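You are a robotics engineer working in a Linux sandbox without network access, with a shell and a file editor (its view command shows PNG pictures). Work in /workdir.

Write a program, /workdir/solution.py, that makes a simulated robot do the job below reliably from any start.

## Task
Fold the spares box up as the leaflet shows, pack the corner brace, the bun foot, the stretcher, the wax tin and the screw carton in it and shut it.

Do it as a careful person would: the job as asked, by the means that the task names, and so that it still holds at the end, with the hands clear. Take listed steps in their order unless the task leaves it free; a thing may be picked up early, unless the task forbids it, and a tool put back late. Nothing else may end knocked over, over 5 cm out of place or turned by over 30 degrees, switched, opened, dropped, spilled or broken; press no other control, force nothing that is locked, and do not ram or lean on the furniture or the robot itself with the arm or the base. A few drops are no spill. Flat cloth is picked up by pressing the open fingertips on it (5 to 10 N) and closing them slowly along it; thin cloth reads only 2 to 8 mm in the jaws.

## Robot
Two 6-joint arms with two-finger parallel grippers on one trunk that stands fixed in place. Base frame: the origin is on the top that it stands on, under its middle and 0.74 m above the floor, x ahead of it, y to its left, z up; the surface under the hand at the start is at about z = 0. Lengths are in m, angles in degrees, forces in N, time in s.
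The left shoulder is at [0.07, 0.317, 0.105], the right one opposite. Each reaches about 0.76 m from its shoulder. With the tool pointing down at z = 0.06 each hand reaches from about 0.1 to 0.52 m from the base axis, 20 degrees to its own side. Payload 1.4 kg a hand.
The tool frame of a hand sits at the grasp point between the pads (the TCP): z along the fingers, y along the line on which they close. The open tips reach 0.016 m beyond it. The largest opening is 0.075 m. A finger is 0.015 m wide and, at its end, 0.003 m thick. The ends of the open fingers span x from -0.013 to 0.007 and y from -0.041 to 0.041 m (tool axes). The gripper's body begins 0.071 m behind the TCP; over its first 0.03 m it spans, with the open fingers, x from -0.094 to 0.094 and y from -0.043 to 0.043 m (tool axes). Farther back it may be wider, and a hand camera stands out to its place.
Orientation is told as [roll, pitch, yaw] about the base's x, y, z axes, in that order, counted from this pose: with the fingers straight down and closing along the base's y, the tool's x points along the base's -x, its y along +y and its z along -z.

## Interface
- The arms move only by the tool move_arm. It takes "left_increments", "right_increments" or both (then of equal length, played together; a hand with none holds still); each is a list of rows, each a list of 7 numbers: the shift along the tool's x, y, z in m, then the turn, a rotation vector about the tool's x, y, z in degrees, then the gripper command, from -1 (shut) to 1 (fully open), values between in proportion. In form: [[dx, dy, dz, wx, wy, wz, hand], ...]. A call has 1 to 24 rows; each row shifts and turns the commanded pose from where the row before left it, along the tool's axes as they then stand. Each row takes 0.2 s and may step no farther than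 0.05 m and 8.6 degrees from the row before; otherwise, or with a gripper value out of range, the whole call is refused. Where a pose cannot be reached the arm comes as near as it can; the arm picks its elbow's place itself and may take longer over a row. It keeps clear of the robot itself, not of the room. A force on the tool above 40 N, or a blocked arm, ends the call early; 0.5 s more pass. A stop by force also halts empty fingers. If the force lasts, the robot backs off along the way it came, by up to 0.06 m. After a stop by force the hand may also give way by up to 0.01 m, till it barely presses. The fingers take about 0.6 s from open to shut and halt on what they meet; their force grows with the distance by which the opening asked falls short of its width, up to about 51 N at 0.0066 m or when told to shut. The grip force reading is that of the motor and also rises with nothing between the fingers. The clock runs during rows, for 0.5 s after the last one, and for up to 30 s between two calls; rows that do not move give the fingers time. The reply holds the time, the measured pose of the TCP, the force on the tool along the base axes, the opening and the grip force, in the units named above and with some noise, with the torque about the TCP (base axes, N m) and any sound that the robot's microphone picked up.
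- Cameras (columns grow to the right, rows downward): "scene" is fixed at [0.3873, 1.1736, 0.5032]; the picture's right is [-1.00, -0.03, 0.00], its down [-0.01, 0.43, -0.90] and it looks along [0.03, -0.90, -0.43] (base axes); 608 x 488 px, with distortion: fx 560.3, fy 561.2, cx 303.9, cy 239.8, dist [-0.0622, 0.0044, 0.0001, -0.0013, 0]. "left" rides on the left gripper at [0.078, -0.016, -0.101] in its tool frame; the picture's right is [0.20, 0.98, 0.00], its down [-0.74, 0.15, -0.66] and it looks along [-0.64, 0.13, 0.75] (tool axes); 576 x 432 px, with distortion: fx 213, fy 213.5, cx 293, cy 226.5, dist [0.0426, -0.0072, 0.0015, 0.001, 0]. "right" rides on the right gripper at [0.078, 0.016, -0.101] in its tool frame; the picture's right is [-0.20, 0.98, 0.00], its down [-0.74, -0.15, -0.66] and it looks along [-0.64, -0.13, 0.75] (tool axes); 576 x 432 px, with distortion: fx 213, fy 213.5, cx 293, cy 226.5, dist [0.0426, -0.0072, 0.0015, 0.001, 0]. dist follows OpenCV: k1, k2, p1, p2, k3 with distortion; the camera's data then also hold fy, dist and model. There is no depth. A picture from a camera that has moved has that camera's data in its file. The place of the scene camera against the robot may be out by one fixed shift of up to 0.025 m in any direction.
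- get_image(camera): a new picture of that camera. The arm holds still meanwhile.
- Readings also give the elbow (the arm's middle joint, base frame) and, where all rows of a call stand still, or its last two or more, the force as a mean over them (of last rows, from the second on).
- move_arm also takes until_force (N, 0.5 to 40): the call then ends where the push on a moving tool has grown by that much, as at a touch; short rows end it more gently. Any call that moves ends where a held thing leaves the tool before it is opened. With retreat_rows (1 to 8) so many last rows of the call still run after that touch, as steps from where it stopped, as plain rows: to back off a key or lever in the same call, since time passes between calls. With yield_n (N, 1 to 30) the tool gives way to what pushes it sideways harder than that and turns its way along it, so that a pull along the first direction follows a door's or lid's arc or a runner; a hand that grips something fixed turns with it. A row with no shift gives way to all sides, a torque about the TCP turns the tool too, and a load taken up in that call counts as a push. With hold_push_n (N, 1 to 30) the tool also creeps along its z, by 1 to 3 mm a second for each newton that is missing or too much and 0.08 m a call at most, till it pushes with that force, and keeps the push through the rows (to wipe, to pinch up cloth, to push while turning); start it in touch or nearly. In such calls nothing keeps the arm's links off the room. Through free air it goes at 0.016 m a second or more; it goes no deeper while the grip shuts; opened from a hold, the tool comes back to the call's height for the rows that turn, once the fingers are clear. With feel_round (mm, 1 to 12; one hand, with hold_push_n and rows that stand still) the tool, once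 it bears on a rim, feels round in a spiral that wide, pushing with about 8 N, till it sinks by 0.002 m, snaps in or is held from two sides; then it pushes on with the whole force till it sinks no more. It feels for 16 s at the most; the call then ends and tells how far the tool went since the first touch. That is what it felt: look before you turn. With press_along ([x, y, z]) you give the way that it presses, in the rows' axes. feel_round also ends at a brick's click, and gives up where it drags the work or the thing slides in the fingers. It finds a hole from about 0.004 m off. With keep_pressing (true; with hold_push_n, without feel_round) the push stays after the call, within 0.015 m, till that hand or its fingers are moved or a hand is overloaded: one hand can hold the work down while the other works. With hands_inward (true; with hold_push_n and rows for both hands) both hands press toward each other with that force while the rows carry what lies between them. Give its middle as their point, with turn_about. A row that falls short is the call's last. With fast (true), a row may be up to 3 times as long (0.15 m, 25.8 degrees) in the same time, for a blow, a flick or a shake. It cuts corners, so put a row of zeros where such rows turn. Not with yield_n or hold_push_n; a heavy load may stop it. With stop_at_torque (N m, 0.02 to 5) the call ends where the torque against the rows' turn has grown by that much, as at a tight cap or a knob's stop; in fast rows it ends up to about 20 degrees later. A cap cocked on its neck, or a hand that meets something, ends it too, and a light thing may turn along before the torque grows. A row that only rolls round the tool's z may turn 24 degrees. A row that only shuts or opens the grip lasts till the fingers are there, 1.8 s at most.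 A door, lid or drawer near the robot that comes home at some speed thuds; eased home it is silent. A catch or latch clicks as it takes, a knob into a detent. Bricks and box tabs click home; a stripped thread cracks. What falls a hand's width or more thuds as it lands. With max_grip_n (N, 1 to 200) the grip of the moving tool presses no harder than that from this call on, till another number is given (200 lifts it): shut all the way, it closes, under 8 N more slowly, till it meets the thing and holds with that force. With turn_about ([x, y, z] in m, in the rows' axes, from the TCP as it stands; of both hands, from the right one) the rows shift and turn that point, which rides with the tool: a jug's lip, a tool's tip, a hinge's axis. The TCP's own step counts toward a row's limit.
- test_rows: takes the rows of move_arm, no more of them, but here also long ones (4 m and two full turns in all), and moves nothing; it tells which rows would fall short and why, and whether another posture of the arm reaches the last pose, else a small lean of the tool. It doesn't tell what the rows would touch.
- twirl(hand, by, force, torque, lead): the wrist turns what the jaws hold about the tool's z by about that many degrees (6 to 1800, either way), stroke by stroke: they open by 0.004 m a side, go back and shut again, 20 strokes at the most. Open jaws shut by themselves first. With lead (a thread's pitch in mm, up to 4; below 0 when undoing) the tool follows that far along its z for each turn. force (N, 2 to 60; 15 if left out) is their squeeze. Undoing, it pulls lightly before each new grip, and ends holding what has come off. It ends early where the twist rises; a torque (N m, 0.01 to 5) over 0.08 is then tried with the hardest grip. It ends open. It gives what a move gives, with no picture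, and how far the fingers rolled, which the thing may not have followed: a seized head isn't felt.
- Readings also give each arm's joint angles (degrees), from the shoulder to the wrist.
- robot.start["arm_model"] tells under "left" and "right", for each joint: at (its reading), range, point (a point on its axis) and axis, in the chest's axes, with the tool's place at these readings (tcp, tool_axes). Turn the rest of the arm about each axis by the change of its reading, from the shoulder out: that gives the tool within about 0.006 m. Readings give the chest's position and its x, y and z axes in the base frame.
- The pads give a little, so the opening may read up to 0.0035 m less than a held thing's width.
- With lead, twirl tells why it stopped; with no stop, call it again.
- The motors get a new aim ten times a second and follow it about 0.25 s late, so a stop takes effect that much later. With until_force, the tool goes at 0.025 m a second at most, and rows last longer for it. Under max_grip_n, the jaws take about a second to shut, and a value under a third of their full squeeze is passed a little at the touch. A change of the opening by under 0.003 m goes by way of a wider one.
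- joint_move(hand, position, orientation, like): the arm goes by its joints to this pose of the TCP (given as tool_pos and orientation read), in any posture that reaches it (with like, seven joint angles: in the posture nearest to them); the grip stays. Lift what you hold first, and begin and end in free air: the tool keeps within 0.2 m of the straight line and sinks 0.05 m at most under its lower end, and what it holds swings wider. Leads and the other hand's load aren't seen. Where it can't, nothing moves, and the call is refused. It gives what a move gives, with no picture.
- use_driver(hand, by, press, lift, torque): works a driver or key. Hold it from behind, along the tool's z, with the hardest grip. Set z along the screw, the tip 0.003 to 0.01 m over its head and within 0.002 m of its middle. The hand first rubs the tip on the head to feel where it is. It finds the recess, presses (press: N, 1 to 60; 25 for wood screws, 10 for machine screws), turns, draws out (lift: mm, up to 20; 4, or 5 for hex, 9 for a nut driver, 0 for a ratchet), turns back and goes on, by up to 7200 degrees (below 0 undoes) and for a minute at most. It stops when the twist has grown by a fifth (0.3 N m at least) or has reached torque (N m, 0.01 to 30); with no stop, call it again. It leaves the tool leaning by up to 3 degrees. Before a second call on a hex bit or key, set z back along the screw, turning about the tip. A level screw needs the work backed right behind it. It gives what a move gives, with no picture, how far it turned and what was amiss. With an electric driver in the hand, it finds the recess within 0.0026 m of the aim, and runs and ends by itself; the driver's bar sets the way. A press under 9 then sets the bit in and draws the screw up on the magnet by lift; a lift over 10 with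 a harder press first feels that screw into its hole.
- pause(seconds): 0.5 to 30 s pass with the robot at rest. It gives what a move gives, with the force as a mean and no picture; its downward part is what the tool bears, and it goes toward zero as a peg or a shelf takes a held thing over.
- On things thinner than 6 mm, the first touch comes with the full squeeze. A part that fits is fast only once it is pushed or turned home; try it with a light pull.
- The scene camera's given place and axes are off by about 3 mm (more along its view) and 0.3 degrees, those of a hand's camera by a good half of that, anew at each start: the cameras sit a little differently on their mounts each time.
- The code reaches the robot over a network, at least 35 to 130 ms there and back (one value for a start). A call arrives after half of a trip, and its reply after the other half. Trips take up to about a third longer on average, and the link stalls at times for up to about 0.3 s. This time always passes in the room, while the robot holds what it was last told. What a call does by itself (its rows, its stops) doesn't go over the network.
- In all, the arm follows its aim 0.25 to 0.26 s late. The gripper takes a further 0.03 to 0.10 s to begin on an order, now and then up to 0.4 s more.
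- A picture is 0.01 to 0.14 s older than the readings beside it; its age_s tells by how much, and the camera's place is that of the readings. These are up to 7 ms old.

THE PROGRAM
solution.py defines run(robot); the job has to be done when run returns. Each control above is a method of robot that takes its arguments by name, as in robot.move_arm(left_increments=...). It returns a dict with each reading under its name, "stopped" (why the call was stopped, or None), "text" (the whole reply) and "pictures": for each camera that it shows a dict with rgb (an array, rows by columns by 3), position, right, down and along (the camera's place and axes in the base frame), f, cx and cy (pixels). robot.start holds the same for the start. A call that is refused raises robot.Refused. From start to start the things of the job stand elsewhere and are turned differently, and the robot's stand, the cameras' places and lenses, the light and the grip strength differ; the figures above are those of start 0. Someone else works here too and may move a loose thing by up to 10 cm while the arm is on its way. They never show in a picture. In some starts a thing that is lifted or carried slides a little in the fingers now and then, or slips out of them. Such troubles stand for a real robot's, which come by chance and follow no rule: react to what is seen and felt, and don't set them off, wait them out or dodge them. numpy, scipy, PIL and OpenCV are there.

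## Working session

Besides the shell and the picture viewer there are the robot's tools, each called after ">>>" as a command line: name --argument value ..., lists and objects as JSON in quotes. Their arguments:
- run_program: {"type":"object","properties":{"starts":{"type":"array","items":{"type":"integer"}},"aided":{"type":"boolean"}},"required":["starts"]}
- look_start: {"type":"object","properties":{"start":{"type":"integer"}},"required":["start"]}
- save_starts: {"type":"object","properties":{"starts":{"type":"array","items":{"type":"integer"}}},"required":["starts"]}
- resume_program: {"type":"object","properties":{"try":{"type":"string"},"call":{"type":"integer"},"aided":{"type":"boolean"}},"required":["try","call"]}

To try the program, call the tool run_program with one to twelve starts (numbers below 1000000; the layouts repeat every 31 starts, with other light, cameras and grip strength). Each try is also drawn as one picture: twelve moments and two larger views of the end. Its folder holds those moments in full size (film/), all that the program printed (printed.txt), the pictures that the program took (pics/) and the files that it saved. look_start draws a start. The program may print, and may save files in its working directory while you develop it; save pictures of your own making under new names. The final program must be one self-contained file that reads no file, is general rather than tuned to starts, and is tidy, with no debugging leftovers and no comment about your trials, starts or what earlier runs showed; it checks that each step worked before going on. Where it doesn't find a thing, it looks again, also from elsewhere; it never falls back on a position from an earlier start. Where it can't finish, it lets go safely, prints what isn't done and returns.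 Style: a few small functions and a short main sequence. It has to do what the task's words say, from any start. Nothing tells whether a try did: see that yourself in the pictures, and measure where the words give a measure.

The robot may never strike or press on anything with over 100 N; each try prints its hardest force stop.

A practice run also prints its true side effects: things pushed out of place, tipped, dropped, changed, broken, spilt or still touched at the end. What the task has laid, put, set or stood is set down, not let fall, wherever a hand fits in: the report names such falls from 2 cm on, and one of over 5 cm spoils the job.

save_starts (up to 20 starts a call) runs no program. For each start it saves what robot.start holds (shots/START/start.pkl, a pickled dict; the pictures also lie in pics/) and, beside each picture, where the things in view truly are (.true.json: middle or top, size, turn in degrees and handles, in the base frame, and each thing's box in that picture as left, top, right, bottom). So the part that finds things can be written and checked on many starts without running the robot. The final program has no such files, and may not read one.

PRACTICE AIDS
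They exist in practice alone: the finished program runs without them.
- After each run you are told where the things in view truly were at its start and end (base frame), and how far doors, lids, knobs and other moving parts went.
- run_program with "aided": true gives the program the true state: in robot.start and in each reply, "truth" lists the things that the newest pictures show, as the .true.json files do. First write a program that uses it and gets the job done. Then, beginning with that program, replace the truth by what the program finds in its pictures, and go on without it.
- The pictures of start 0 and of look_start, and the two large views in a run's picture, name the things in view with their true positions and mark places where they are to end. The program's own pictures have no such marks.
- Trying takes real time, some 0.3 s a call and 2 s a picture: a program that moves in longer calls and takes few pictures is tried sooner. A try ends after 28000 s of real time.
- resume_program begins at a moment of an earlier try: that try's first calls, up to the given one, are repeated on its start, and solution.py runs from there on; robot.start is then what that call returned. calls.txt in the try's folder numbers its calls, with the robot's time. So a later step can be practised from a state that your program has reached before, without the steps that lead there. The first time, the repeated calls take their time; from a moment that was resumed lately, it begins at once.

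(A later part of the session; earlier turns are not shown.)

>>> run_program --starts '[2,8,11,13,15,25,26,30,0,14]' --aided true

```text
start 2: the program ran to its end; ended at 1433 s after 569 calls; force stops 1, the hardest at 40 N; side effects: none; picture: runs/098_start2/film.png
truly, at the start (base frame, m): spares box middle [0.241, 0.352, 0.002], turned 149.0 degrees; corner brace middle [0.465, 0.417, 0.016], turned 24.0 degrees; spares box inside top [0.24, 0.35, 0.003], turned 149.0 degrees; bun foot middle [0.589, 0.301, 0.014], turned -143.0 degrees; stretcher middle [0.613, 0.521, 0.011], turned -128.0 degrees; screw carton middle [0.274, -0.327, 0.013], turned 33.0 degrees; spares box right front ear middle [0.188, 0.511, 0.002], turned to -0.0 degrees (shut 90.0, open 0.0); spares box right side middle [0.132, 0.417, 0.002], turned to 0.0 degrees (shut 90.0, open 0.0); spares box front wall middle [0.297, 0.446, 0.002], turned to -0.0 degrees (shut 90.0, open 0.0); spares box wall top middle [0.312, 0.471, 0.002], turned to -0.0 degrees (shut 90.0, open 0.0); spares box inner wall middle [0.326, 0.495, 0.002], turned to -0.0 degrees (shut 90.0, open 0.0); tape measure middle [0.128, -0.141, 0.019], turned -49.0 degrees; spares box right back ear middle [0.076, 0.322, 0.002], turned to 0.0 degrees (shut 90.0, open 0.0); leaflet middle [0.417, -0.012, 0.133], turned -150.0 degrees; spares box back wall middle [0.185, 0.257, 0.002], turned to -0.0 degrees (shut 90.0, open 0.0); spares box left front ear middle [0.407, 0.381, 0.002], turned to -0.0 degrees (shut 90.0, open 0.0)
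truly, at the end (base frame, m): spares box right lid wing middle [0.322, 0.377, 0.029], turned to 92.2 degrees (shut 90.0, open 0.0); spares box right side middle [0.32, 0.382, 0.027], turned to 89.5 degrees (shut 90.0, open 0.0); spares box right back ear middle [0.287, 0.303, 0.027], turned to 90.0 degrees (shut 90.0, open 0.0); spares box lid middle [0.392, 0.311, 0.049], turned to 92.2 degrees (shut 90.0, open 0.0); spares box back wall middle [0.339, 0.252, 0.027], turned to 90.5 degrees (shut 90.0, open 0.0); spares box wall top middle [0.449, 0.374, 0.053], turned to 81.7 degrees (shut 90.0, open 0.0); spares box inner wall middle [0.447, 0.371, 0.028], turned to 97.4 degrees (shut 90.0, open 0.0); spares box front wall middle [0.452, 0.377, 0.027], turned to 89.5 degrees (shut 90.0, open 0.0); spares box left lid wing middle [0.466, 0.247, 0.029], turned to 87.9 degrees (shut 90.0, open 0.0); spares box left side middle [0.471, 0.246, 0.027], turned to 89.5 degrees (shut 90.0, open 0.0); tape measure middle [0.128, -0.141, 0.019], turned -49.0 degrees; leaflet middle [0.417, -0.013, 0.133], turned -150.0 degrees
truly, parts that move: spares box right front ear turns from 90 (shut) to 0 (open) degrees: -0 at the start, -14 to 136.3 on the way, 89.6 at the end; spares box right side turns from 90 (shut) to 0 (open) degrees: 0 at the start, 0 to 141.3 on the way, 89.5 at the end; spares box front wall turns from 90 (shut) to 0 (open) degrees: -0 at the start, -0.4 to 90.6 on the way, 89.5 at the end; spares box wall top turns from 90 (shut) to 0 (open) degrees: -0 at the start, -0.9 to 89.4 on the way, 81.7 at the end; spares box inner wall turns from 90 (shut) to 0 (open) degrees: -0 at the start, -0.4 to 124 on the way, 97.4 at the end; spares box right back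 ear turns from 90 (shut) to 0 (open) degrees: 0 at the start, -13.9 to 167.8 on the way, 90 at the end; spares box back wall turns from 90 (shut) to 0 (open) degrees: -0 at the start, -4 to 90.5 on the way, 90.5 at the end; spares box left front ear turns from 90 (shut) to 0 (open) degrees: -0 at the start, -15.2 to 137.4 on the way, 89.6 at the end
|0@0 |1@63 (0,0,180) LS=83 |2@98 pick CB:l s0 l0 w36 CARRY[251. 201.  -0.]->[246. 200.   0.] |3@126 (35,12,0) RS=83 |4@159 ((30,-245,100,25),25,(-90,10)) LFE=79 |5@175 ((30,-245,100,25),0,(90,0)) RFE=78 |6@186 ((50,-262,100,35),0,(-90,0)) LBE=90 |7@202 ((30,-245,125,25),25,(90,0)) RBE=91 |8@218 (0,12,0) IW=50 |9@249 ((30,-245,125,25),) !271 ['heard: click, click']
FW=87 |10@279 pick CB:l s0 l0 w36 |11@297 pick BF:l s0 l0 w51 |12@315 pick STR:l s0 l0 w19 |13@333 Trying again: no hand can bring the wax tin to the box.
pick WT:r s0 l0 w50 pick WT:l s0 l0 w50 |14@388 pick SC:r s0 l-12 w42 pick SC:l s0 l0 w40 |15@428 CARRY[265. 426.  -1.]->[272. 424.  -2.] |16@437 (15,0,180) LW=64 |17@462 (15,12,0) RW=93 |18@492 (-35,12,180) FLA=99 |19@527 CARRY[270. 209.   4.]->[273. 214.   4.] |20@536 CARRY[280. 231.  -3.]->[278. 230.  -3.] (90,0) BW=90 LID=88/92.2 DONE 569 1432.4 cpu152

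start 8: the program ran to its end; ended at 1305 s after 520 calls; force stops 0; side effects: none; picture: runs/098_start8/film.png
truly, at the start (base frame, m): spares box middle [0.312, 0.323, 0.002], turned 110.0 degrees; corner brace middle [0.466, 0.571, 0.016], turned -135.0 degrees; spares box inside top [0.311, 0.323, 0.003], turned 110.0 degrees; bun foot middle [0.541, 0.486, 0.014], turned -129.0 degrees; stretcher middle [0.636, 0.578, 0.011], turned -128.0 degrees; wax tin middle [0.279, -0.311, 0.011], turned -177.0 degrees; screw carton middle [0.345, -0.181, 0.013], turned -76.0 degrees; spares box right back ear middle [0.166, 0.404, 0.002], turned to 0.0 degrees (shut 90.0, open 0.0); spares box right side middle [0.268, 0.442, 0.002], turned to 0.0 degrees (shut 90.0, open 0.0); spares box right lid wing middle [0.068, 0.357, 0.002], turned to 0.0 degrees (shut 90.0, open 0.0); tape measure middle [0.198, -0.071, 0.019], turned -49.0 degrees; spares box right front ear middle [0.371, 0.481, 0.002], turned to -0.0 degrees (shut 90.0, open 0.0); spares box back wall middle [0.21, 0.285, 0.002], turned to -0.0 degrees (shut 90.0, open 0.0); spares box lid middle [0.112, 0.248, 0.002], turned to 0.0 degrees (shut 90.0, open 0.0); spares box front wall middle [0.415, 0.362, 0.002], turned to -0.0 degrees (shut 90.0, open 0.0); spares box wall top middle [0.442, 0.372, 0.002], turned to -0.0 degrees (shut 90.0, open 0.0)
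truly, at the end (base frame, m): spares box middle [0.374, 0.303, 0.002], turned 144.0 degrees; spares box right lid wing middle [0.295, 0.357, 0.029], turned to 92.5 degrees (shut 90.0, open 0.0); spares box right side middle [0.292, 0.362, 0.027], turned to 89.5 degrees (shut 90.0, open 0.0); spares box right back ear middle [0.268, 0.281, 0.027], turned to 90.5 degrees (shut 90.0, open 0.0); spares box lid middle [0.372, 0.299, 0.049], turned to 92.1 degrees (shut 90.0, open 0.0); spares box wall top middle [0.422, 0.368, 0.053], turned to 85.5 degrees (shut 90.0, open 0.0); spares box back wall middle [0.325, 0.235, 0.027], turned to 90.5 degrees (shut 90.0, open 0.0); spares box inner wall middle [0.42, 0.365, 0.028], turned to 93.7 degrees (shut 90.0, open 0.0); spares box front wall middle [0.424, 0.371, 0.027], turned to 89.5 degrees (shut 90.0, open 0.0); spares box left lid wing middle [0.452, 0.244, 0.029], turned to 87.9 degrees (shut 90.0, open 0.0); spares box left side middle [0.457, 0.243, 0.027], turned to 89.5 degrees (shut 90.0, open 0.0); tape measure middle [0.199, -0.072, 0.019], turned -50.0 degrees; leaflet middle [0.608, 0.141, 0.133], turned -142.0 degrees
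truly, parts that move: spares box right back ear turns from 90 (shut) to 0 (open) degrees: 0 at the start, -13.5 to 167.8 on the way, 90.5 at the end; spares box right side turns from 90 (shut) to 0 (open) degrees: 0 at the start, 0 to 141.1 on the way, 89.5 at the end; spares box right lid wing turns from 90 (shut) to 0 (open) degrees: 0 at the start, 0 to 161.3 on the way, 92.5 at the end; spares box right front ear turns from 90 (shut) to 0 (open) degrees: -0 at the start, -13.5 to 136.6 on the way, 89.6 at the end; spares box back wall turns from 90 (shut) to 0 (open) degrees: -0 at the start, -2.1 to 90.5 on the way, 90.5 at the end; spares box lid turns from 90 (shut) to 0 (open) degrees: 0 at the start, -0.5 to 92.2 on the way, 92.1 at the end; spares box front wall turns from 90 (shut) to 0 (open) degrees: -0 at the start, -1 to 90.6 on the way, 89.5 at the end; spares box wall top turns from 90 (shut) to 0 (open) degrees: -0 at the start, -2.5 to 90.2 on the way, 85.5 at the end
|0@0 |1@66 (15,12,180) LS=82 |2@99 CARRY[269. 198.   1.]->[267. 197.   1.] |3@108 (35,12,0) !128 ["left: row 1 (row 1: the arm can't take that pose from this posture; short by 0.0 m and 4.0 degrees)"]
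Trying again: the left arm fell short (out of reach).
RS=68 (35,22,0) RS=82 |4@145 ((30,-245,125,25),25,(-90,0)) LFE=77 |5@161 ((30,-245,125,25),0,(90,0)) RFE=78/None |6@172 ((50,-262,100,35),0,(-90,0)) LBE=91 |7@188 ((30,-245,125,25),25,(90,0)) RBE=92 |8@204 CARRY[275. 177.  -1.]->[278. 179.  -1.] (15,12,0) IW=50 |9@246 ((30,-245,125,25),) !268 ['heard: click, click']
FW=88 |10@276 pick CB:l s0 l0 w36 |11@294 pick BF:l s0 l0 w51 |12@312 pick STR:l s0 l-12 w18 |13@330 <wax tin 333 err[7. 0.] 0 s0.89 t0> pick WT:r s0 l0 w50 |14@352 pick SC:r s0 l0 w40 pick SC:l s0 l0 w40 |15@391 CARRY[265. 426.  -1.]->[271. 421.  -2.] |16@401 (35,0,180) LW=64 |17@426 (15,12,0) RW=93 |18@456 (-35,12,180) FLA=98 |19@487 CARRY[272. 212.   4.]->[275. 214.   5.] |20@496 (90,25) BW=90 LID=90 DONE 520 1305.0 cpu123

start 11: the program ran to its end; ended at 1386 s after 552 calls; force stops 0; side effects: none; picture: runs/098_start11/film.png
truly, at the start (base frame, m): spares box middle [0.27, 0.351, 0.002], turned 157.0 degrees; corner brace middle [0.382, 0.618, 0.016], turned 133.0 degrees; spares box inside top [0.27, 0.35, 0.003], turned 157.0 degrees; bun foot middle [0.538, 0.541, 0.014], turned 51.0 degrees; stretcher middle [0.537, 0.691, 0.011], turned -36.0 degrees; wax tin middle [0.177, -0.201, 0.011], turned 173.0 degrees; screw carton middle [0.361, -0.128, 0.013], turned 165.0 degrees; spares box right front ear middle [0.197, 0.502, 0.002], turned to -0.0 degrees (shut 90.0, open 0.0); spares box right side middle [0.153, 0.401, 0.002], turned to 0.0 degrees (shut 90.0, open 0.0); spares box wall top middle [0.325, 0.479, 0.002], turned to -0.0 degrees (shut 90.0, open 0.0); spares box front wall middle [0.313, 0.452, 0.002], turned to -0.0 degrees (shut 90.0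, open 0.0); spares box inner wall middle [0.336, 0.505, 0.002], turned to -0.0 degrees (shut 90.0, open 0.0); tape measure middle [0.198, -0.071, 0.019], turned -49.0 degrees; spares box right back ear middle [0.111, 0.3, 0.002], turned to 0.0 degrees (shut 90.0, open 0.0); spares box back wall middle [0.228, 0.25, 0.002], turned to -0.0 degrees (shut 90.0, open 0.0); spares box left front ear middle [0.43, 0.403, 0.002], turned to -0.0 degrees (shut 90.0, open 0.0)
truly, at the end (base frame, m): spares box middle [0.381, 0.304, 0.002], turned 145.0 degrees; spares box right lid wing middle [0.301, 0.358, 0.029], turned to 93.2 degrees (shut 90.0, open 0.0); spares box right side middle [0.297, 0.363, 0.027], turned to 89.5 degrees (shut 90.0, open 0.0); spares box lid middle [0.378, 0.301, 0.049], turned to 92.0 degrees (shut 90.0, open 0.0); spares box right back ear middle [0.275, 0.28, 0.027], turned to 90.1 degrees (shut 90.0, open 0.0); spares box back wall middle [0.333, 0.236, 0.027], turned to 90.5 degrees (shut 90.0, open 0.0); spares box wall top middle [0.427, 0.371, 0.053], turned to 84.1 degrees (shut 90.0, open 0.0); spares box inner wall middle [0.425, 0.368, 0.028], turned to 95.1 degrees (shut 90.0, open 0.0); spares box front wall middle [0.429, 0.374, 0.027], turned to 89.5 degrees (shut 90.0, open 0.0); spares box left lid wing middle [0.46, 0.247, 0.029], turned to 87.9 degrees (shut 90.0, open 0.0); spares box left side middle [0.464, 0.246, 0.027], turned to 89.5 degrees (shut 90.0, open 0.0); tape measure middle [0.198, -0.071, 0.019], turned -49.0 degrees; leaflet middle [0.534, 0.089, 0.133], turned -129.0 degrees
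truly, parts that move: spares box right front ear turns from 90 (shut) to 0 (open) degrees: -0 at the start, -18.1 to 136.1 on the way, 89.6 at the end; spares box right side turns from 90 (shut) to 0 (open) degrees: 0 at the start, 0 to 142.8 on the way, 89.5 at the end; spares box wall top turns from 90 (shut) to 0 (open) degrees: -0 at the start, -2 to 89.7 on the way, 84.1 at the end; spares box front wall turns from 90 (shut) to 0 (open) degrees: -0 at the start, -0.5 to 90.7 on the way, 89.5 at the end; spares box inner wall turns from 90 (shut) to 0 (open) degrees: -0 at the start, -0 to 123.3 on the way, 95.1 at the end; spares box right back ear turns from 90 (shut) to 0 (open) degrees: 0 at the start, -18.1 to 168.8 on the way, 90.1 at the end; spares box back wall turns from 90 (shut) to 0 (open) degrees: -0 at the start, -4 to 90.5 on the way, 90.5 at the end; spares box left front ear turns from 90 (shut) to 0 (open) degrees: -0 at the start, -20.6 to 138.4 on the way, 89.6 at the end
|0@0 |1@64 (-35,0,180) LS=86 |2@100 CARRY[267. 202.   1.]->[263. 200.   1.] |3@109 (35,12,0) RS=82 |4@144 ((30,-245,100,25),25,(-90,0)) LFE=81 |5@160 ((30,-245,100,25),0,(90,0)) RFE=82/None |6@171 ((50,-262,100,35),0,(-90,0)) LBE=90 |7@187 ((50,-262,100,35),25,(90,-12)) RBE=90 |8@198 (0,12,0) IW=52 |9@231 ((30,-245,125,25),) !271 ['heard: click, click']
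FW=88 |10@276 pick CB:l s0 l12 w37 |11@294 pick BF:l s0 l0 w50 |12@312 pick STR:l s0 l30 w19 pick STR:l s0 l0 w19 |13@346 pick WT:r s0 l0 w50 pick WT:l s0 l0 w50 |14@385 pick SC:r s0 l0 w40 pick SC:l s0 l0 w40 |15@423 CARRY[265. 426.  -1.]->[270. 421.  -2.] |16@432 (35,0,180) LW=63 |17@458 (15,12,0) RW=94 |18@488 (-35,12,180) FLA=98 |19@519 CARRY[272. 212.   4.]->[272. 217.   5.] |20@528 (90,25) BW=94/90.5 LID=86/92.0 DONE 552 1385.7 cpu126

start 13: the program ran to its end; ended at 1377 s after 557 calls; force stops 0; side effects: none; picture: runs/098_start13/film.png
truly, at the start (base frame, m): spares box middle [0.358, 0.333, 0.002], turned 104.0 degrees; corner brace middle [0.701, 0.613, 0.016], turned -2.0 degrees; spares box inside top [0.356, 0.333, 0.003], turned 104.0 degrees; bun foot middle [0.611, 0.445, 0.014], turned 37.0 degrees; stretcher middle [0.586, 0.533, 0.011], turned -140.0 degrees; wax tin middle [0.384, -0.135, 0.011], turned -42.0 degrees; screw carton middle [0.151, -0.167, 0.013], turned 23.0 degrees; spares box right back ear middle [0.221, 0.43, 0.002], turned to 0.0 degrees (shut 90.0, open 0.0); spares box right side middle [0.327, 0.456, 0.002], turned to 0.0 degrees (shut 90.0, open 0.0); tape measure middle [0.198, -0.071, 0.019], turned -49.0 degrees; spares box right lid wing middle [0.118, 0.393, 0.002], turned to 0.0 degrees (shut 90.0, open 0.0); spares box right front ear middle [0.434, 0.483, 0.002], turned to -0.0 degrees (shut 90.0, open 0.0); spares box back wall middle [0.251, 0.306, 0.002], turned to -0.0 degrees (shut 90.0, open 0.0); spares box lid middle [0.15, 0.281, 0.002], turned to 0.0 degrees (shut 90.0, open 0.0); spares box front wall middle [0.464, 0.36, 0.002], turned to -0.0 degrees (shut 90.0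, open 0.0); spares box lid flap middle [0.053, 0.257, 0.002], turned to 0.0 degrees (shut 90.0, open 0.0)
truly, at the end (base frame, m): spares box middle [0.382, 0.304, 0.002], turned 144.0 degrees; spares box right lid wing middle [0.304, 0.358, 0.029], turned to 95.8 degrees (shut 90.0, open 0.0); spares box right side middle [0.3, 0.364, 0.027], turned to 89.5 degrees (shut 90.0, open 0.0); spares box right back ear middle [0.276, 0.282, 0.027], turned to 91.0 degrees (shut 90.0, open 0.0); spares box lid middle [0.379, 0.3, 0.049], turned to 92.1 degrees (shut 90.0, open 0.0); spares box back wall middle [0.333, 0.236, 0.027], turned to 90.4 degrees (shut 90.0, open 0.0); spares box wall top middle [0.429, 0.37, 0.053], turned to 82.6 degrees (shut 90.0, open 0.0); spares box inner wall middle [0.427, 0.367, 0.028], turned to 96.6 degrees (shut 90.0, open 0.0); spares box front wall middle [0.431, 0.373, 0.027], turned to 89.5 degrees (shut 90.0, open 0.0); spares box left lid wing middle [0.46, 0.245, 0.029], turned to 87.9 degrees (shut 90.0, open 0.0); spares box left side middle [0.464, 0.245, 0.027], turned to 89.5 degrees (shut 90.0, open 0.0); tape measure middle [0.198, -0.071, 0.019], turned -49.0 degrees; leaflet middle [0.609, 0.148, 0.133], turned -131.0 degrees
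truly, parts that move: spares box right back ear turns from 90 (shut) to 0 (open) degrees: 0 at the start, -19 to 168.2 on the way, 91 at the end; spares box right side turns from 90 (shut) to 0 (open) degrees: 0 at the start, 0 to 143.2 on the way, 89.5 at the end; spares box right lid wing turns from 90 (shut) to 0 (open) degrees: 0 at the start, 0 to 167.1 on the way, 95.8 at the end; spares box right front ear turns from 90 (shut) to 0 (open) degrees: -0 at the start, -19.1 to 136.4 on the way, 89.6 at the end; spares box back wall turns from 90 (shut) to 0 (open) degrees: -0 at the start, -3.8 to 90.5 on the way, 90.4 at the end; spares box lid turns from 90 (shut) to 0 (open) degrees: 0 at the start, -0.5 to 92.1 on the way, 92.1 at the end; spares box front wall turns from 90 (shut) to 0 (open) degrees: -0 at the start, -0.5 to 90.9 on the way, 89.5 at the end; spares box lid flap turns from 90 (shut) to 0 (open) degrees: 0 at the start, 0 to 172 on the way, 99 at the end
|0@0 |1@65 (35,-10,180) LS=82 |2@98 CARRY[269. 207.   2.]->[266. 208.   2.] |3@107 (35,22,0) RS=83 |4@141 ((30,-245,125,25),25,(-90,10)) LFE=79 |5@157 ((30,-245,125,25),0,(90,0)) RFE=79/None |6@168 ((50,-262,100,35),0,(-90,0)) LBE=90 |7@184 ((30,-245,125,25),25,(90,0)) RBE=92 |8@200 (0,12,0) IW=52 |9@237 ((30,-245,100,25),) !262 ['heard: click, click']
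FW=89 |10@267 pick CB:l s0 l30 w38 pick CB:l s0 l0 w36 |11@304 pick BF:l s0 l0 w51 |12@324 pick STR:l s0 l0 w19 |13@342 pick WT:r s0 l0 w50 pick WT:l s0 l0 w50 |14@382 pick SC:r s0 l0 w40 pick SC:l s0 l0 w40 |15@421 CARRY[265. 426.  -1.]->[270. 422.  -2.] |16@430 (0,0,180) LW=64 |17@455 (15,12,0) RW=96 |18@490 (-35,12,180) FLA=99 |19@524 CARRY[272. 212.   4.]->[274. 217.   5.] |20@533 (90,50) BW=91 LID=88/92.1 DONE 557 1376.4 cpu129

start 15: the program ran to its end; ended at 1328 s after 541 calls; force stops 0; side effects: none; picture: runs/098_start15/film.png
truly, at the start (base frame, m): spares box middle [0.333, 0.366, 0.002], turned 154.0 degrees; corner brace middle [0.617, 0.5, 0.016], turned -49.0 degrees; spares box inside top [0.332, 0.364, 0.003], turned 154.0 degrees; bun foot middle [0.583, 0.408, 0.014], turned 30.0 degrees; stretcher middle [0.548, 0.682, 0.011], turned -18.0 degrees; wax tin middle [0.346, -0.122, 0.011], turned -17.0 degrees; screw carton middle [0.142, -0.221, 0.013], turned 114.0 degrees; spares box right front ear middle [0.265, 0.52, 0.002], turned to -0.0 degrees (shut 90.0, open 0.0); spares box right side middle [0.218, 0.421, 0.002], turned to 0.0 degrees (shut 90.0, open 0.0); spares box right back ear middle [0.171, 0.322, 0.002], turned to 0.0 degrees (shut 90.0, open 0.0); tape measure middle [0.198, -0.071, 0.019], turned -49.0 degrees; spares box front wall middle [0.38, 0.465, 0.002], turned to -0.0 degrees (shut 90.0, open 0.0); spares box wall top middle [0.392, 0.491, 0.002], turned to -0.0 degrees (shut 90.0, open 0.0); spares box inner wall middle [0.405, 0.517, 0.002], turned to -0.0 degrees (shut 90.0, open 0.0); spares box back wall middle [0.285, 0.267, 0.002], turned to -0.0 degrees (shut 90.0,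 open 0.0); spares box right lid wing middle [0.133, 0.22, 0.002], turned to 0.0 degrees (shut 90.0, open 0.0)
truly, at the end (base frame, m): spares box middle [0.374, 0.303, 0.002], turned 145.0 degrees; spares box right lid wing middle [0.295, 0.357, 0.029], turned to 93.1 degrees (shut 90.0, open 0.0); spares box right side middle [0.291, 0.362, 0.027], turned to 89.5 degrees (shut 90.0, open 0.0); spares box lid middle [0.371, 0.299, 0.049], turned to 92.1 degrees (shut 90.0, open 0.0); spares box right back ear middle [0.268, 0.28, 0.027], turned to 90.3 degrees (shut 90.0, open 0.0); spares box back wall middle [0.325, 0.234, 0.027], turned to 90.4 degrees (shut 90.0, open 0.0); spares box wall top middle [0.421, 0.369, 0.053], turned to 83.9 degrees (shut 90.0, open 0.0); spares box inner wall middle [0.419, 0.366, 0.028], turned to 95.3 degrees (shut 90.0, open 0.0); spares box front wall middle [0.423, 0.372, 0.027], turned to 89.5 degrees (shut 90.0, open 0.0); spares box left lid wing middle [0.452, 0.244, 0.029], turned to 87.9 degrees (shut 90.0, open 0.0); spares box left side middle [0.457, 0.244, 0.027], turned to 89.5 degrees (shut 90.0, open 0.0); tape measure middle [0.198, -0.071, 0.019], turned -49.0 degrees; leaflet middle [0.563, 0.111, 0.133], turned -132.0 degrees
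truly, parts that move: spares box right front ear turns from 90 (shut) to 0 (open) degrees: -0 at the start, -18 to 136.3 on the way, 89.6 at the end; spares box right side turns from 90 (shut) to 0 (open) degrees: 0 at the start, 0 to 142.8 on the way, 89.5 at the end; spares box right back ear turns from 90 (shut) to 0 (open) degrees: 0 at the start, -18 to 168.1 on the way, 90.3 at the end; spares box front wall turns from 90 (shut) to 0 (open) degrees: -0 at the start, -0.2 to 92.4 on the way, 89.5 at the end; spares box wall top turns from 90 (shut) to 0 (open) degrees: -0 at the start, -2.1 to 88.3 on the way, 83.9 at the end; spares box inner wall turns from 90 (shut) to 0 (open) degrees: -0 at the start, -0 to 122 on the way, 95.3 at the end; spares box back wall turns from 90 (shut) to 0 (open) degrees: -0 at the start, -3 to 90.5 on the way, 90.4 at the end; spares box right lid wing turns from 90 (shut) to 0 (open) degrees: 0 at the start, 0 to 162.7 on the way, 93.1 at the end
|0@0 |1@63 (15,0,180) LS=84 |2@96 CARRY[269. 198.   1.]->[267. 198.   2.] |3@105 (35,12,0) RS=82 |4@136 ((30,-245,125,25),25,(-90,10)) LFE=79 |5@152 ((30,-245,125,25),0,(90,0)) RFE=78/None |6@163 ((50,-262,100,35),0,(-90,0)) LBE=91 |7@179 ((30,-245,125,25),25,(90,0)) RBE=91 |8@195 (0,12,0) IW=50 |9@227 ((30,-245,125,25),) !253 ['heard: click, click']
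FW=88 |10@258 pick CB:l s0 l22 w37 Trying again: it slipped from the fingers.
pick CB:l s0 l0 w36 |11@298 pick BF:l s0 l0 w51 |12@317 <stretcher 322 err[7. 3.] -0 s0.59 t0> pick STR:l s0 l12 w18 |13@336 pick WT:r s0 l0 w50 pick WT:l s0 l0 w50 |14@375 pick SC:r s0 l22 w44 pick SC:l s0 l0 w40 |15@414 CARRY[265. 426.  -1.]->[271. 422.  -2.] |16@423 (35,0,180) LW=65 |17@448 (15,12,0) RW=93 |18@479 (-35,12,180) FLA=98 |19@509 CARRY[272. 212.   4.]->[273. 216.   5.] |20@518 (90,25) BW=95/90.4 LID=85/92.1 DONE 541 1328.0 cpu126

start 25: the program ran to its end; ended at 1409 s after 564 calls; force stops 3, the hardest at 40 N; side effects: none; picture: runs/098_start25/film.png
truly, at the start (base frame, m): spares box middle [0.315, 0.393, 0.002], turned 175.0 degrees; corner brace middle [0.381, 0.616, 0.016], turned 173.0 degrees; spares box inside top [0.314, 0.391, 0.003], turned 175.0 degrees; bun foot middle [0.552, 0.462, 0.014], turned 127.0 degrees; stretcher middle [0.649, 0.529, 0.011], turned -13.0 degrees; wax tin middle [0.375, -0.265, 0.011], turned 153.0 degrees; screw carton middle [0.276, -0.019, 0.013], turned 86.0 degrees; spares box right front ear middle [0.198, 0.514, 0.002], turned to -0.0 degrees (shut 90.0, open 0.0); spares box right side middle [0.188, 0.404, 0.002], turned to 0.0 degrees (shut 90.0, open 0.0); spares box wall top middle [0.327, 0.531, 0.002], turned to -0.0 degrees (shut 90.0, open 0.0); spares box front wall middle [0.324, 0.502, 0.002], turned to -0.0 degrees (shut 90.0, open 0.0); spares box inner wall middle [0.329, 0.559, 0.002], turned to -0.0 degrees (shut 90.0, open 0.0); tape measure middle [0.198, -0.071, 0.019], turned -49.0 degrees; spares box right back ear middle [0.178, 0.295, 0.002], turned to 0.0 degrees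 (shut 90.0, open 0.0); spares box back wall middle [0.305, 0.284, 0.002], turned to -0.0 degrees (shut 90.0, open 0.0); spares box left front ear middle [0.451, 0.491, 0.002], turned to -0.0 degrees (shut 90.0, open 0.0)
truly, at the end (base frame, m): spares box middle [0.379, 0.3, 0.002], turned 144.0 degrees; spares box right lid wing middle [0.3, 0.355, 0.029], turned to 92.0 degrees (shut 90.0, open 0.0); spares box right side middle [0.297, 0.36, 0.027], turned to 89.5 degrees (shut 90.0, open 0.0); spares box right back ear middle [0.273, 0.278, 0.027], turned to 90.2 degrees (shut 90.0, open 0.0); spares box lid middle [0.376, 0.296, 0.049], turned to 92.2 degrees (shut 90.0, open 0.0); spares box back wall middle [0.33, 0.232, 0.027], turned to 90.5 degrees (shut 90.0, open 0.0); spares box wall top middle [0.427, 0.365, 0.053], turned to 81.8 degrees (shut 90.0, open 0.0); spares box inner wall middle [0.425, 0.362, 0.028], turned to 97.3 degrees (shut 90.0, open 0.0); spares box front wall middle [0.429, 0.368, 0.027], turned to 89.5 degrees (shut 90.0, open 0.0); spares box left lid wing middle [0.457, 0.24, 0.029], turned to 87.9 degrees (shut 90.0, open 0.0); spares box left side middle [0.461, 0.24, 0.027], turned to 89.5 degrees (shut 90.0, open 0.0); tape measure middle [0.198, -0.071, 0.019], turned -49.0 degrees; leaflet middle [0.563, 0.125, 0.133], turned -121.0 degrees
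truly, parts that move: spares box right front ear turns from 90 (shut) to 0 (open) degrees: -0 at the start, -15.8 to 136.2 on the way, 89.6 at the end; spares box right side turns from 90 (shut) to 0 (open) degrees: 0 at the start, 0 to 141.9 on the way, 89.5 at the end; spares box wall top turns from 90 (shut) to 0 (open) degrees: -0 at the start, -2.1 to 89 on the way, 81.8 at the end; spares box front wall turns from 90 (shut) to 0 (open) degrees: -0 at the start, -0.4 to 94.4 on the way, 89.5 at the end; spares box inner wall turns from 90 (shut) to 0 (open) degrees: -0 at the start, -0.1 to 122.5 on the way, 97.3 at the end; spares box right back ear turns from 90 (shut) to 0 (open) degrees: 0 at the start, -15.8 to 168.5 on the way, 90.2 at the end; spares box back wall turns from 90 (shut) to 0 (open) degrees: -0 at the start, -3.9 to 90.5 on the way, 90.5 at the end; spares box left front ear turns from 90 (shut) to 0 (open) degrees: -0 at the start, -10.4 to 137 on the way, 89.6 at the end
|0@0 |1@63 (35,-10,180) LS=76 Trying again: the left side stands at only 76 degrees.
(15,-10,180) LS=82 |2@109 pick SC:r s0 l0 w40 Trying again: it slipped from the fingers.
CARRY[269. 207.   2.]->[264. 208.   3.] |3@136 (35,22,0) RS=82 |4@168 ((30,-245,125,25),25,(-90,10)) LFE=79 |5@184 ((30,-245,125,25),0,(90,0)) RFE=78/None |6@195 ((50,-262,100,35),0,(-90,0)) LBE=90 |7@211 ((30,-245,125,25),25,(90,0)) RBE=92 |8@227 (0,12,0) IW=49 |9@255 ((30,-245,125,25),) Trying again: the inner wall didn't roll in.
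FW=47 IW=43/47.9 ((30,-245,100,25),) !299 ['heard: click, click']
FW=88 |10@304 pick CB:l s0 l0 w36 Trying again: it slipped from the fingers.
pick CB:l s0 l0 w36 |11@340 pick BF:l s0 l0 w51 |12@358 pick STR:l s0 l12 w18 |13@377 pick WT:r s0 l-12 w50 |14@400 pick SC:r s0 l0 w40 pick SC:l s0 l0 w40 |15@438 CARRY[265. 426.  -1.]->[268. 422.  -2.] |16@447 (0,0,180) LW=64 |17@471 (15,12,0) RW=92 |18@501 (-35,12,180) FLA=100 |19@531 CARRY[272. 212.   4.]->[272. 214.   4.] |20@540 (90,25) BW=89 LID=89/92.2 DONE 564 1408.4 cpu144

start 26: the program ran to its end; ended at 1374 s after 552 calls; force stops 0; side effects: none; picture: runs/098_start26/film.png
truly, at the start (base frame, m): spares box middle [0.364, 0.357, 0.002], turned 103.0 degrees; corner brace middle [0.454, 0.599, 0.016], turned 90.0 degrees; spares box inside top [0.362, 0.356, 0.003], turned 103.0 degrees; bun foot middle [0.61, 0.49, 0.014], turned -96.0 degrees; wax tin middle [0.261, -0.162, 0.011], turned 124.0 degrees; screw carton middle [0.39, -0.174, 0.013], turned 179.0 degrees; spares box right back ear middle [0.229, 0.455, 0.002], turned to 0.0 degrees (shut 90.0, open 0.0); spares box right side middle [0.335, 0.48, 0.002], turned to 0.0 degrees (shut 90.0, open 0.0); spares box right lid wing middle [0.126, 0.421, 0.002], turned to 0.0 degrees (shut 90.0, open 0.0); tape measure middle [0.198, -0.071, 0.019], turned -49.0 degrees; spares box back wall middle [0.257, 0.332, 0.002], turned to -0.0 degrees (shut 90.0, open 0.0); spares box lid middle [0.155, 0.308, 0.002], turned to 0.0 degrees (shut 90.0, open 0.0); spares box lid flap middle [0.058, 0.285, 0.002], turned to 0.0 degrees (shut 90.0, open 0.0); spares box front wall middle [0.471, 0.382, 0.002], turned to -0.0 degrees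 (shut 90.0, open 0.0); spares box wall top middle [0.499, 0.388, 0.002], turned to -0.0 degrees (shut 90.0, open 0.0); spares box inner wall middle [0.527, 0.395, 0.002], turned to -0.0 degrees (shut 90.0, open 0.0)
truly, at the end (base frame, m): spares box right lid wing middle [0.309, 0.364, 0.029], turned to 92.7 degrees (shut 90.0, open 0.0); spares box right side middle [0.306, 0.369, 0.027], turned to 89.5 degrees (shut 90.0, open 0.0); spares box right back ear middle [0.282, 0.287, 0.027], turned to 90.2 degrees (shut 90.0, open 0.0); spares box lid middle [0.386, 0.306, 0.049], turned to 92.2 degrees (shut 90.0, open 0.0); spares box back wall middle [0.339, 0.242, 0.027], turned to 90.5 degrees (shut 90.0, open 0.0); spares box wall top middle [0.436, 0.375, 0.053], turned to 80.3 degrees (shut 90.0, open 0.0); spares box inner wall middle [0.434, 0.372, 0.029], turned to 98.7 degrees (shut 90.0, open 0.0); spares box front wall middle [0.438, 0.378, 0.027], turned to 89.5 degrees (shut 90.0, open 0.0); spares box left lid wing middle [0.466, 0.251, 0.029], turned to 87.9 degrees (shut 90.0, open 0.0); spares box left side middle [0.471, 0.25, 0.027], turned to 89.5 degrees (shut 90.0, open 0.0); tape measure middle [0.198, -0.071, 0.019], turned -49.0 degrees; leaflet middle [0.573, 0.112, 0.133], turned -135.0 degrees
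truly, parts that move: spares box right back ear turns from 90 (shut) to 0 (open) degrees: 0 at the start, -10.1 to 167.4 on the way, 90.2 at the end; spares box right side turns from 90 (shut) to 0 (open) degrees: 0 at the start, 0 to 139.5 on the way, 89.5 at the end; spares box right lid wing turns from 90 (shut) to 0 (open) degrees: 0 at the start, 0 to 162.4 on the way, 92.7 at the end; spares box back wall turns from 90 (shut) to 0 (open) degrees: -0 at the start, -3.6 to 90.5 on the way, 90.5 at the end; spares box lid turns from 90 (shut) to 0 (open) degrees: 0 at the start, -0.5 to 92.2 on the way, 92.2 at the end; spares box lid flap turns from 90 (shut) to 0 (open) degrees: 0 at the start, 0 to 172 on the way, 99.7 at the end; spares box front wall turns from 90 (shut) to 0 (open) degrees: -0 at the start, -0.7 to 91.1 on the way, 89.5 at the end; spares box wall top turns from 90 (shut) to 0 (open) degrees: -0 at the start, -2.3 to 87 on the way, 80.3 at the end
|0@0 <screw carton 59 err[ 21. -18.] -70 s0.35 t0> |1@63 (0,-10,180) LS=72 Trying again: the left side stands at only 72 degrees.
(-15,-10,180) LS=83 |2@110 CARRY[269. 201.   3.]->[263. 205.   2.] |3@119 (35,12,0) RS=81 |4@154 ((30,-245,125,25),25,(-90,10)) LFE=78 |5@170 ((30,-245,125,25),0,(90,0)) RFE=79/None |6@181 ((50,-262,100,35),0,(-90,0)) LBE=92 |7@197 ((30,-245,125,25),25,(90,0)) RBE=92 |8@213 (-35,0,0) IW=52 |9@241 ((30,-245,125,25),) !266 ['heard: click, click']
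FW=88 |10@271 pick CB:l s0 l0 w36 |11@290 pick BF:l s0 l0 w51 |12@308 pick STR:l s0 l0 w20 pick STR:l s0 l0 w19 |13@343 pick WT:r s0 l0 w50 pick WT:l s0 l0 w50 |14@382 pick SC:r s0 l0 w40 pick SC:l s0 l0 w40 |15@419 CARRY[265. 426.  -1.]->[269. 423.  -2.] |16@428 (0,0,180) LW=64 |17@453 (15,12,0) RW=93 |18@484 (-35,22,180) FLA=100 |19@519 CARRY[272. 212.   4.]->[274. 217.   4.] |20@528 (90,25) BW=87/90.5 LID=92 DONE 552 1374.1 cpu133

start 30: the program ran to its end; ended at 1452 s after 576 calls; force stops 0; side effects: none; picture: runs/098_start30/film.png
truly, at the start (base frame, m): spares box middle [0.276, 0.364, 0.002], turned 102.0 degrees; corner brace middle [0.552, 0.332, 0.016], turned -142.0 degrees; spares box inside top [0.274, 0.364, 0.003], turned 102.0 degrees; bun foot middle [0.515, 0.511, 0.014], turned -27.0 degrees; stretcher middle [0.741, 0.518, 0.011], turned -17.0 degrees; wax tin middle [0.396, -0.152, 0.011], turned 177.0 degrees; screw carton middle [0.275, -0.23, 0.013], turned 127.0 degrees; spares box right back ear middle [0.143, 0.466, 0.002], turned to 0.0 degrees (shut 90.0, open 0.0); spares box right side middle [0.25, 0.489, 0.002], turned to 0.0 degrees (shut 90.0, open 0.0); spares box right lid wing middle [0.039, 0.434, 0.002], turned to 0.0 degrees (shut 90.0, open 0.0); tape measure middle [0.198, -0.071, 0.019], turned -49.0 degrees; spares box right front ear middle [0.357, 0.511, 0.002], turned to -0.0 degrees (shut 90.0, open 0.0); spares box back wall middle [0.169, 0.342, 0.002], turned to -0.0 degrees (shut 90.0, open 0.0); spares box lid middle [0.066, 0.32, 0.002], turned to 0.0 degrees (shut 90.0, open 0.0); spares box front wall middle [0.384, 0.387, 0.002], turned to -0.0 degrees (shut 90.0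, open 0.0); spares box wall top middle [0.412, 0.393, 0.002], turned to -0.0 degrees (shut 90.0, open 0.0)
truly, at the end (base frame, m): spares box middle [0.373, 0.307, 0.002], turned 144.0 degrees; spares box right lid wing middle [0.295, 0.362, 0.029], turned to 94.1 degrees (shut 90.0, open 0.0); spares box right side middle [0.291, 0.367, 0.027], turned to 89.5 degrees (shut 90.0, open 0.0); spares box right back ear middle [0.267, 0.285, 0.027], turned to 90.4 degrees (shut 90.0, open 0.0); spares box lid middle [0.371, 0.303, 0.049], turned to 92.2 degrees (shut 90.0, open 0.0); spares box wall top middle [0.421, 0.372, 0.053], turned to 85.9 degrees (shut 90.0, open 0.0); spares box back wall middle [0.324, 0.239, 0.027], turned to 90.5 degrees (shut 90.0, open 0.0); spares box inner wall middle [0.419, 0.369, 0.028], turned to 93.3 degrees (shut 90.0, open 0.0); spares box front wall middle [0.423, 0.375, 0.027], turned to 89.4 degrees (shut 90.0, open 0.0); spares box left lid wing middle [0.451, 0.247, 0.029], turned to 87.9 degrees (shut 90.0, open 0.0); spares box left side middle [0.455, 0.247, 0.027], turned to 89.5 degrees (shut 90.0, open 0.0); tape measure middle [0.198, -0.071, 0.019], turned -49.0 degrees; leaflet middle [0.606, 0.161, 0.133], turned -137.0 degrees
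truly, parts that move: spares box right back ear turns from 90 (shut) to 0 (open) degrees: 0 at the start, -15.9 to 167.5 on the way, 90.4 at the end; spares box right side turns from 90 (shut) to 0 (open) degrees: 0 at the start, 0 to 142 on the way, 89.5 at the end; spares box right lid wing turns from 90 (shut) to 0 (open) degrees: 0 at the start, 0 to 164.1 on the way, 94.1 at the end; spares box right front ear turns from 90 (shut) to 0 (open) degrees: -0 at the start, -16 to 136.4 on the way, 89.6 at the end; spares box back wall turns from 90 (shut) to 0 (open) degrees: -0 at the start, -0.7 to 90.5 on the way, 90.5 at the end; spares box lid turns from 90 (shut) to 0 (open) degrees: 0 at the start, -0.5 to 92.2 on the way, 92.2 at the end; spares box front wall turns from 90 (shut) to 0 (open) degrees: -0 at the start, -0.4 to 92.1 on the way, 89.4 at the end; spares box wall top turns from 90 (shut) to 0 (open) degrees: -0 at the start, -2 to 90.6 on the way, 85.9 at the end
|0@0 |1@62 (-15,0,180) LS=79/75.5 |2@94 pick CB:l s0 l0 w36 CARRY[272. 203.   3.]->[266. 203.   3.] |3@122 (35,22,0) RS=70/73.6 Trying again: the right side stands at only 70 degrees.
(15,22,0) RS=83 |4@167 ((30,-245,125,25),25,(-90,0)) LFE=78 |5@183 ((30,-245,125,25),0,(90,0)) RFE=78/None |6@194 ((50,-262,100,35),0,(-90,0)) LBE=89 |7@210 ((30,-245,125,25),25,(90,0)) RBE=92 |8@226 CARRY[272. 177.  -1.]->[276. 184.  -1.] (-15,12,0) IW=51 |9@269 ((30,-245,125,25),) !291 ['heard: click, click']
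FW=88 |10@299 pick CB:l s0 l0 w36 |11@317 pick BF:l s0 l0 w51 |12@335 <stretcher 337 err[-1.  7.] 0 s0.71 t0> <stretcher 340 err[1. 7.] 1 s0.57 t0> pick STR:l s0 l30 w19 <stretcher 355 err[-3.  7.] 0 s0.67 t0> pick STR:l s0 l30 w20 pick STR:l s0 l0 w19 |13@387 pick WT:r s0 l0 w50 |14@409 pick SC:r s0 l0 w40 pick SC:l s0 l0 w40 |15@447 CARRY[265. 426.  -1.]->[270. 421.  -2.] |16@457 (-15,12,180) LW=64 |17@482 (15,22,0) RW=94 |18@512 (-35,12,180) FLA=99 |19@543 CARRY[272. 212.   4.]->[273. 216.   4.] |20@552 (90,25) BW=89 LID=89/92.2 DONE 576 1452.2 cpu137

start 0: the program ran to its end; ended at 1312 s after 542 calls; force stops 1, the hardest at 40 N; side effects: none; picture: runs/098_start0/film.png
truly, at the start (base frame, m): spares box middle [0.322, 0.347, 0.002], turned 147.0 degrees; corner brace middle [0.435, 0.632, 0.016], turned -178.0 degrees; spares box inside top [0.321, 0.346, 0.003], turned 147.0 degrees; bun foot middle [0.523, 0.565, 0.014], turned -6.0 degrees; stretcher middle [0.657, 0.497, 0.011], turned -155.0 degrees; wax tin middle [0.284, -0.018, 0.011], turned -149.0 degrees; screw carton middle [0.14, -0.204, 0.013], turned -78.0 degrees; spares box right front ear middle [0.275, 0.509, 0.002], turned to -0.0 degrees (shut 90.0, open 0.0); spares box right side middle [0.215, 0.417, 0.002], turned to 0.0 degrees (shut 90.0, open 0.0); spares box right back ear middle [0.156, 0.325, 0.002], turned to 0.0 degrees (shut 90.0, open 0.0); tape measure middle [0.198, -0.071, 0.019], turned -49.0 degrees; spares box front wall middle [0.382, 0.439, 0.002], turned to -0.0 degrees (shut 90.0, open 0.0); spares box wall top middle [0.397, 0.463, 0.002], turned to -0.0 degrees (shut 90.0, open 0.0); spares box inner wall middle [0.413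, 0.487, 0.002], turned to -0.0 degrees (shut 90.0, open 0.0); spares box back wall middle [0.262, 0.255, 0.002], turned to -0.0 degrees (shut 90.0, open 0.0); spares box right lid wing middle [0.105, 0.229, 0.002], turned to 0.0 degrees (shut 90.0, open 0.0)
truly, at the end (base frame, m): spares box middle [0.378, 0.293, 0.002], turned 143.0 degrees; spares box right lid wing middle [0.3, 0.349, 0.029], turned to 93.0 degrees (shut 90.0, open 0.0); spares box right side middle [0.297, 0.354, 0.027], turned to 89.5 degrees (shut 90.0, open 0.0); spares box lid middle [0.375, 0.289, 0.049], turned to 92.2 degrees (shut 90.0, open 0.0); spares box right back ear middle [0.271, 0.273, 0.027], turned to 90.6 degrees (shut 90.0, open 0.0); spares box back wall middle [0.328, 0.226, 0.027], turned to 90.5 degrees (shut 90.0, open 0.0); spares box wall top middle [0.427, 0.358, 0.053], turned to 83.2 degrees (shut 90.0, open 0.0); spares box inner wall middle [0.425, 0.355, 0.028], turned to 95.9 degrees (shut 90.0, open 0.0); spares box front wall middle [0.429, 0.36, 0.027], turned to 89.5 degrees (shut 90.0, open 0.0); spares box left lid wing middle [0.455, 0.233, 0.029], turned to 87.9 degrees (shut 90.0, open 0.0); spares box left side middle [0.46, 0.232, 0.027], turned to 89.5 degrees (shut 90.0, open 0.0); tape measure middle [0.198, -0.071, 0.019], turned -49.0 degrees; leaflet middle [0.579, 0.111, 0.133], turned -139.0 degrees
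truly, parts that move: spares box right front ear turns from 90 (shut) to 0 (open) degrees: -0 at the start, -9.2 to 136.1 on the way, 89.6 at the end; spares box right side turns from 90 (shut) to 0 (open) degrees: 0 at the start, 0 to 138.9 on the way, 89.5 at the end; spares box right back ear turns from 90 (shut) to 0 (open) degrees: 0 at the start, -9.1 to 167.4 on the way, 90.6 at the end; spares box front wall turns from 90 (shut) to 0 (open) degrees: -0 at the start, -0.6 to 93.4 on the way, 89.5 at the end; spares box wall top turns from 90 (shut) to 0 (open) degrees: -0 at the start, -2.1 to 89.1 on the way, 83.2 at the end; spares box inner wall turns from 90 (shut) to 0 (open) degrees: -0 at the start, -0 to 122.3 on the way, 95.9 at the end; spares box back wall turns from 90 (shut) to 0 (open) degrees: -0 at the start, -3 to 90.5 on the way, 90.5 at the end; spares box right lid wing turns from 90 (shut) to 0 (open) degrees: 0 at the start, 0 to 162.8 on the way, 93 at the end
|0@0 |1@64 (0,0,180) LS=83 |2@96 pick WT:r s0 l0 w50 CARRY[271. 199.  -0.]->[264. 201.   0.] |3@124 (35,22,0) RS=79 |4@158 ((30,-245,100,25),25,(-90,0)) LFE=79 |5@174 ((30,-245,100,25),0,(90,0)) RFE=79/None |6@185 ((50,-262,100,35),0,(-90,0)) LBE=91 |7@201 ((30,-245,125,25),25,(90,0)) RBE=93 |8@217 (0,12,0) IW=51 |9@245 ((30,-245,100,25),) !275 ['heard: click, click']
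FW=88 |10@280 pick CB:l s0 l0 w36 |11@298 pick BF:l s0 l0 w51 |12@317 pick STR:l s0 l0 w18 |13@335 pick WT:r s0 l0 w50 pick WT:l s0 l0 w50 |14@374 pick SC:r s0 l12 w42 pick SC:l s0 l0 w40 |15@412 CARRY[265. 426.  -1.]->[270. 420.  -3.] |16@421 (35,0,180) LW=64 |17@445 (15,12,0) RW=93 |18@479 (-35,12,180) FLA=98 |19@510 CARRY[272. 212.   4.]->[274. 213.   4.] |20@519 (90,25) BW=95/90.5 LID=86/92.2 DONE 542 1312.4 cpu123

start 14: the program ran to its end; ended at 1459 s after 580 calls; force stops 0; side effects: none; picture: runs/098_start14/film.png
truly, at the start (base frame, m): spares box middle [0.28, 0.282, 0.002], turned 147.0 degrees; corner brace middle [0.629, 0.548, 0.016], turned 54.0 degrees; spares box inside top [0.279, 0.281, 0.003], turned 147.0 degrees; bun foot middle [0.563, 0.352, 0.014], turned 56.0 degrees; stretcher middle [0.38, 0.543, 0.011], turned 132.0 degrees; wax tin middle [0.404, -0.233, 0.011], turned -46.0 degrees; screw carton middle [0.179, -0.224, 0.013], turned 120.0 degrees; spares box right front ear middle [0.234, 0.444, 0.002], turned to -0.0 degrees (shut 90.0, open 0.0); spares box right side middle [0.174, 0.352, 0.002], turned to 0.0 degrees (shut 90.0, open 0.0); tape measure middle [0.128, -0.141, 0.019], turned -49.0 degrees; spares box inner wall middle [0.371, 0.422, 0.002], turned to -0.0 degrees (shut 90.0, open 0.0); spares box wall top middle [0.356, 0.399, 0.002], turned to -0.0 degrees (shut 90.0, open 0.0); spares box front wall middle [0.34, 0.374, 0.002], turned to -0.0 degrees (shut 90.0, open 0.0); spares box right back ear middle [0.114, 0.26, 0.002], turned to 0.0 degrees (shut 90.0, open 0.0); spares box left lid wing middle [0.259, 0.036, 0.002], turned to 0.0 degrees (shut 90.0, open 0.0); spares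 box lid flap middle [0.109, 0.019, 0.002], turned to 0.0 degrees (shut 90.0, open 0.0)
truly, at the end (base frame, m): spares box middle [0.378, 0.304, 0.002], turned 144.0 degrees; spares box right lid wing middle [0.299, 0.359, 0.029], turned to 92.5 degrees (shut 90.0, open 0.0); spares box right side middle [0.296, 0.364, 0.027], turned to 89.5 degrees (shut 90.0, open 0.0); spares box lid middle [0.376, 0.3, 0.049], turned to 92.1 degrees (shut 90.0, open 0.0); spares box right back ear middle [0.272, 0.282, 0.027], turned to 90.4 degrees (shut 90.0, open 0.0); spares box back wall middle [0.329, 0.236, 0.027], turned to 90.5 degrees (shut 90.0, open 0.0); spares box wall top middle [0.426, 0.37, 0.053], turned to 81.7 degrees (shut 90.0, open 0.0); spares box inner wall middle [0.424, 0.366, 0.028], turned to 97.4 degrees (shut 90.0, open 0.0); spares box front wall middle [0.428, 0.372, 0.027], turned to 89.5 degrees (shut 90.0, open 0.0); spares box left lid wing middle [0.456, 0.245, 0.029], turned to 87.9 degrees (shut 90.0, open 0.0); spares box left side middle [0.461, 0.244, 0.027], turned to 89.5 degrees (shut 90.0, open 0.0); tape measure middle [0.128, -0.141, 0.019], turned -49.0 degrees; leaflet middle [0.516, 0.051, 0.133], turned -126.0 degrees
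truly, parts that move: spares box right front ear turns from 90 (shut) to 0 (open) degrees: -0 at the start, -19.8 to 137 on the way, 89.6 at the end; spares box right side turns from 90 (shut) to 0 (open) degrees: 0 at the start, 0 to 143.4 on the way, 89.5 at the end; spares box inner wall turns from 90 (shut) to 0 (open) degrees: -0 at the start, -0.1 to 124.2 on the way, 97.4 at the end; spares box wall top turns from 90 (shut) to 0 (open) degrees: -0 at the start, -1.9 to 87.7 on the way, 81.7 at the end; spares box front wall turns from 90 (shut) to 0 (open) degrees: -0 at the start, -0.6 to 90.7 on the way, 89.5 at the end; spares box right back ear turns from 90 (shut) to 0 (open) degrees: 0 at the start, -19.7 to 167.7 on the way, 90.4 at the end; spares box left lid wing turns from 90 (shut) to 0 (open) degrees: 0 at the start, 0 to 113.1 on the way, 87.9 at the end; spares box lid flap turns from 90 (shut) to 0 (open) degrees: 0 at the start, 0 to 169.8 on the way, 97.6 at the end
|0@0 |1@63 (35,-10,180) LS=83 |2@99 pick BF:l s0 l0 w51 pick STR:l s0 l0 w19 CARRY[271. 197.   3.]->[268. 196.   3.] |3@145 (35,22,0) RS=82 |4@179 ((30,-245,125,25),25,(-90,0)) LFE=80 |5@195 ((30,-245,125,25),0,(90,0)) RFE=80 |6@206 ((50,-262,100,35),0,(-90,0)) LBE=90 |7@222 ((30,-245,125,25),25,(90,0)) RBE=92 |8@238 (0,12,0) IW=51 |9@275 ((30,-245,125,25),) !301 ['heard: click, click']
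FW=89 |10@306 <corner brace 311 err[7. 2.] 3 s0.90 t0> pick CB:l s0 l0 w36 pick CB:l s0 l0 w36 |11@343 pick BF:l s0 l0 w51 |12@361 pick STR:l s0 l0 w19 |13@379 !387 ['the right forearm leant on something, up to 5 N']
pick WT:r s0 l12 w51 |14@403 pick SC:r s0 l0 w40 pick SC:l s0 l0 w40 |15@441 CARRY[265. 426.  -1.]->[270. 417.  -3.] |16@450 (35,0,180) LW=63 |17@479 (15,12,0) RW=92 |18@513 (-35,12,180) FLA=97 |19@547 CARRY[272. 212.   4.]->[274. 209.   4.] |20@557 (90,50) BW=95/90.5 LID=85/92.1 DONE 580 1458.9 cpu133
```

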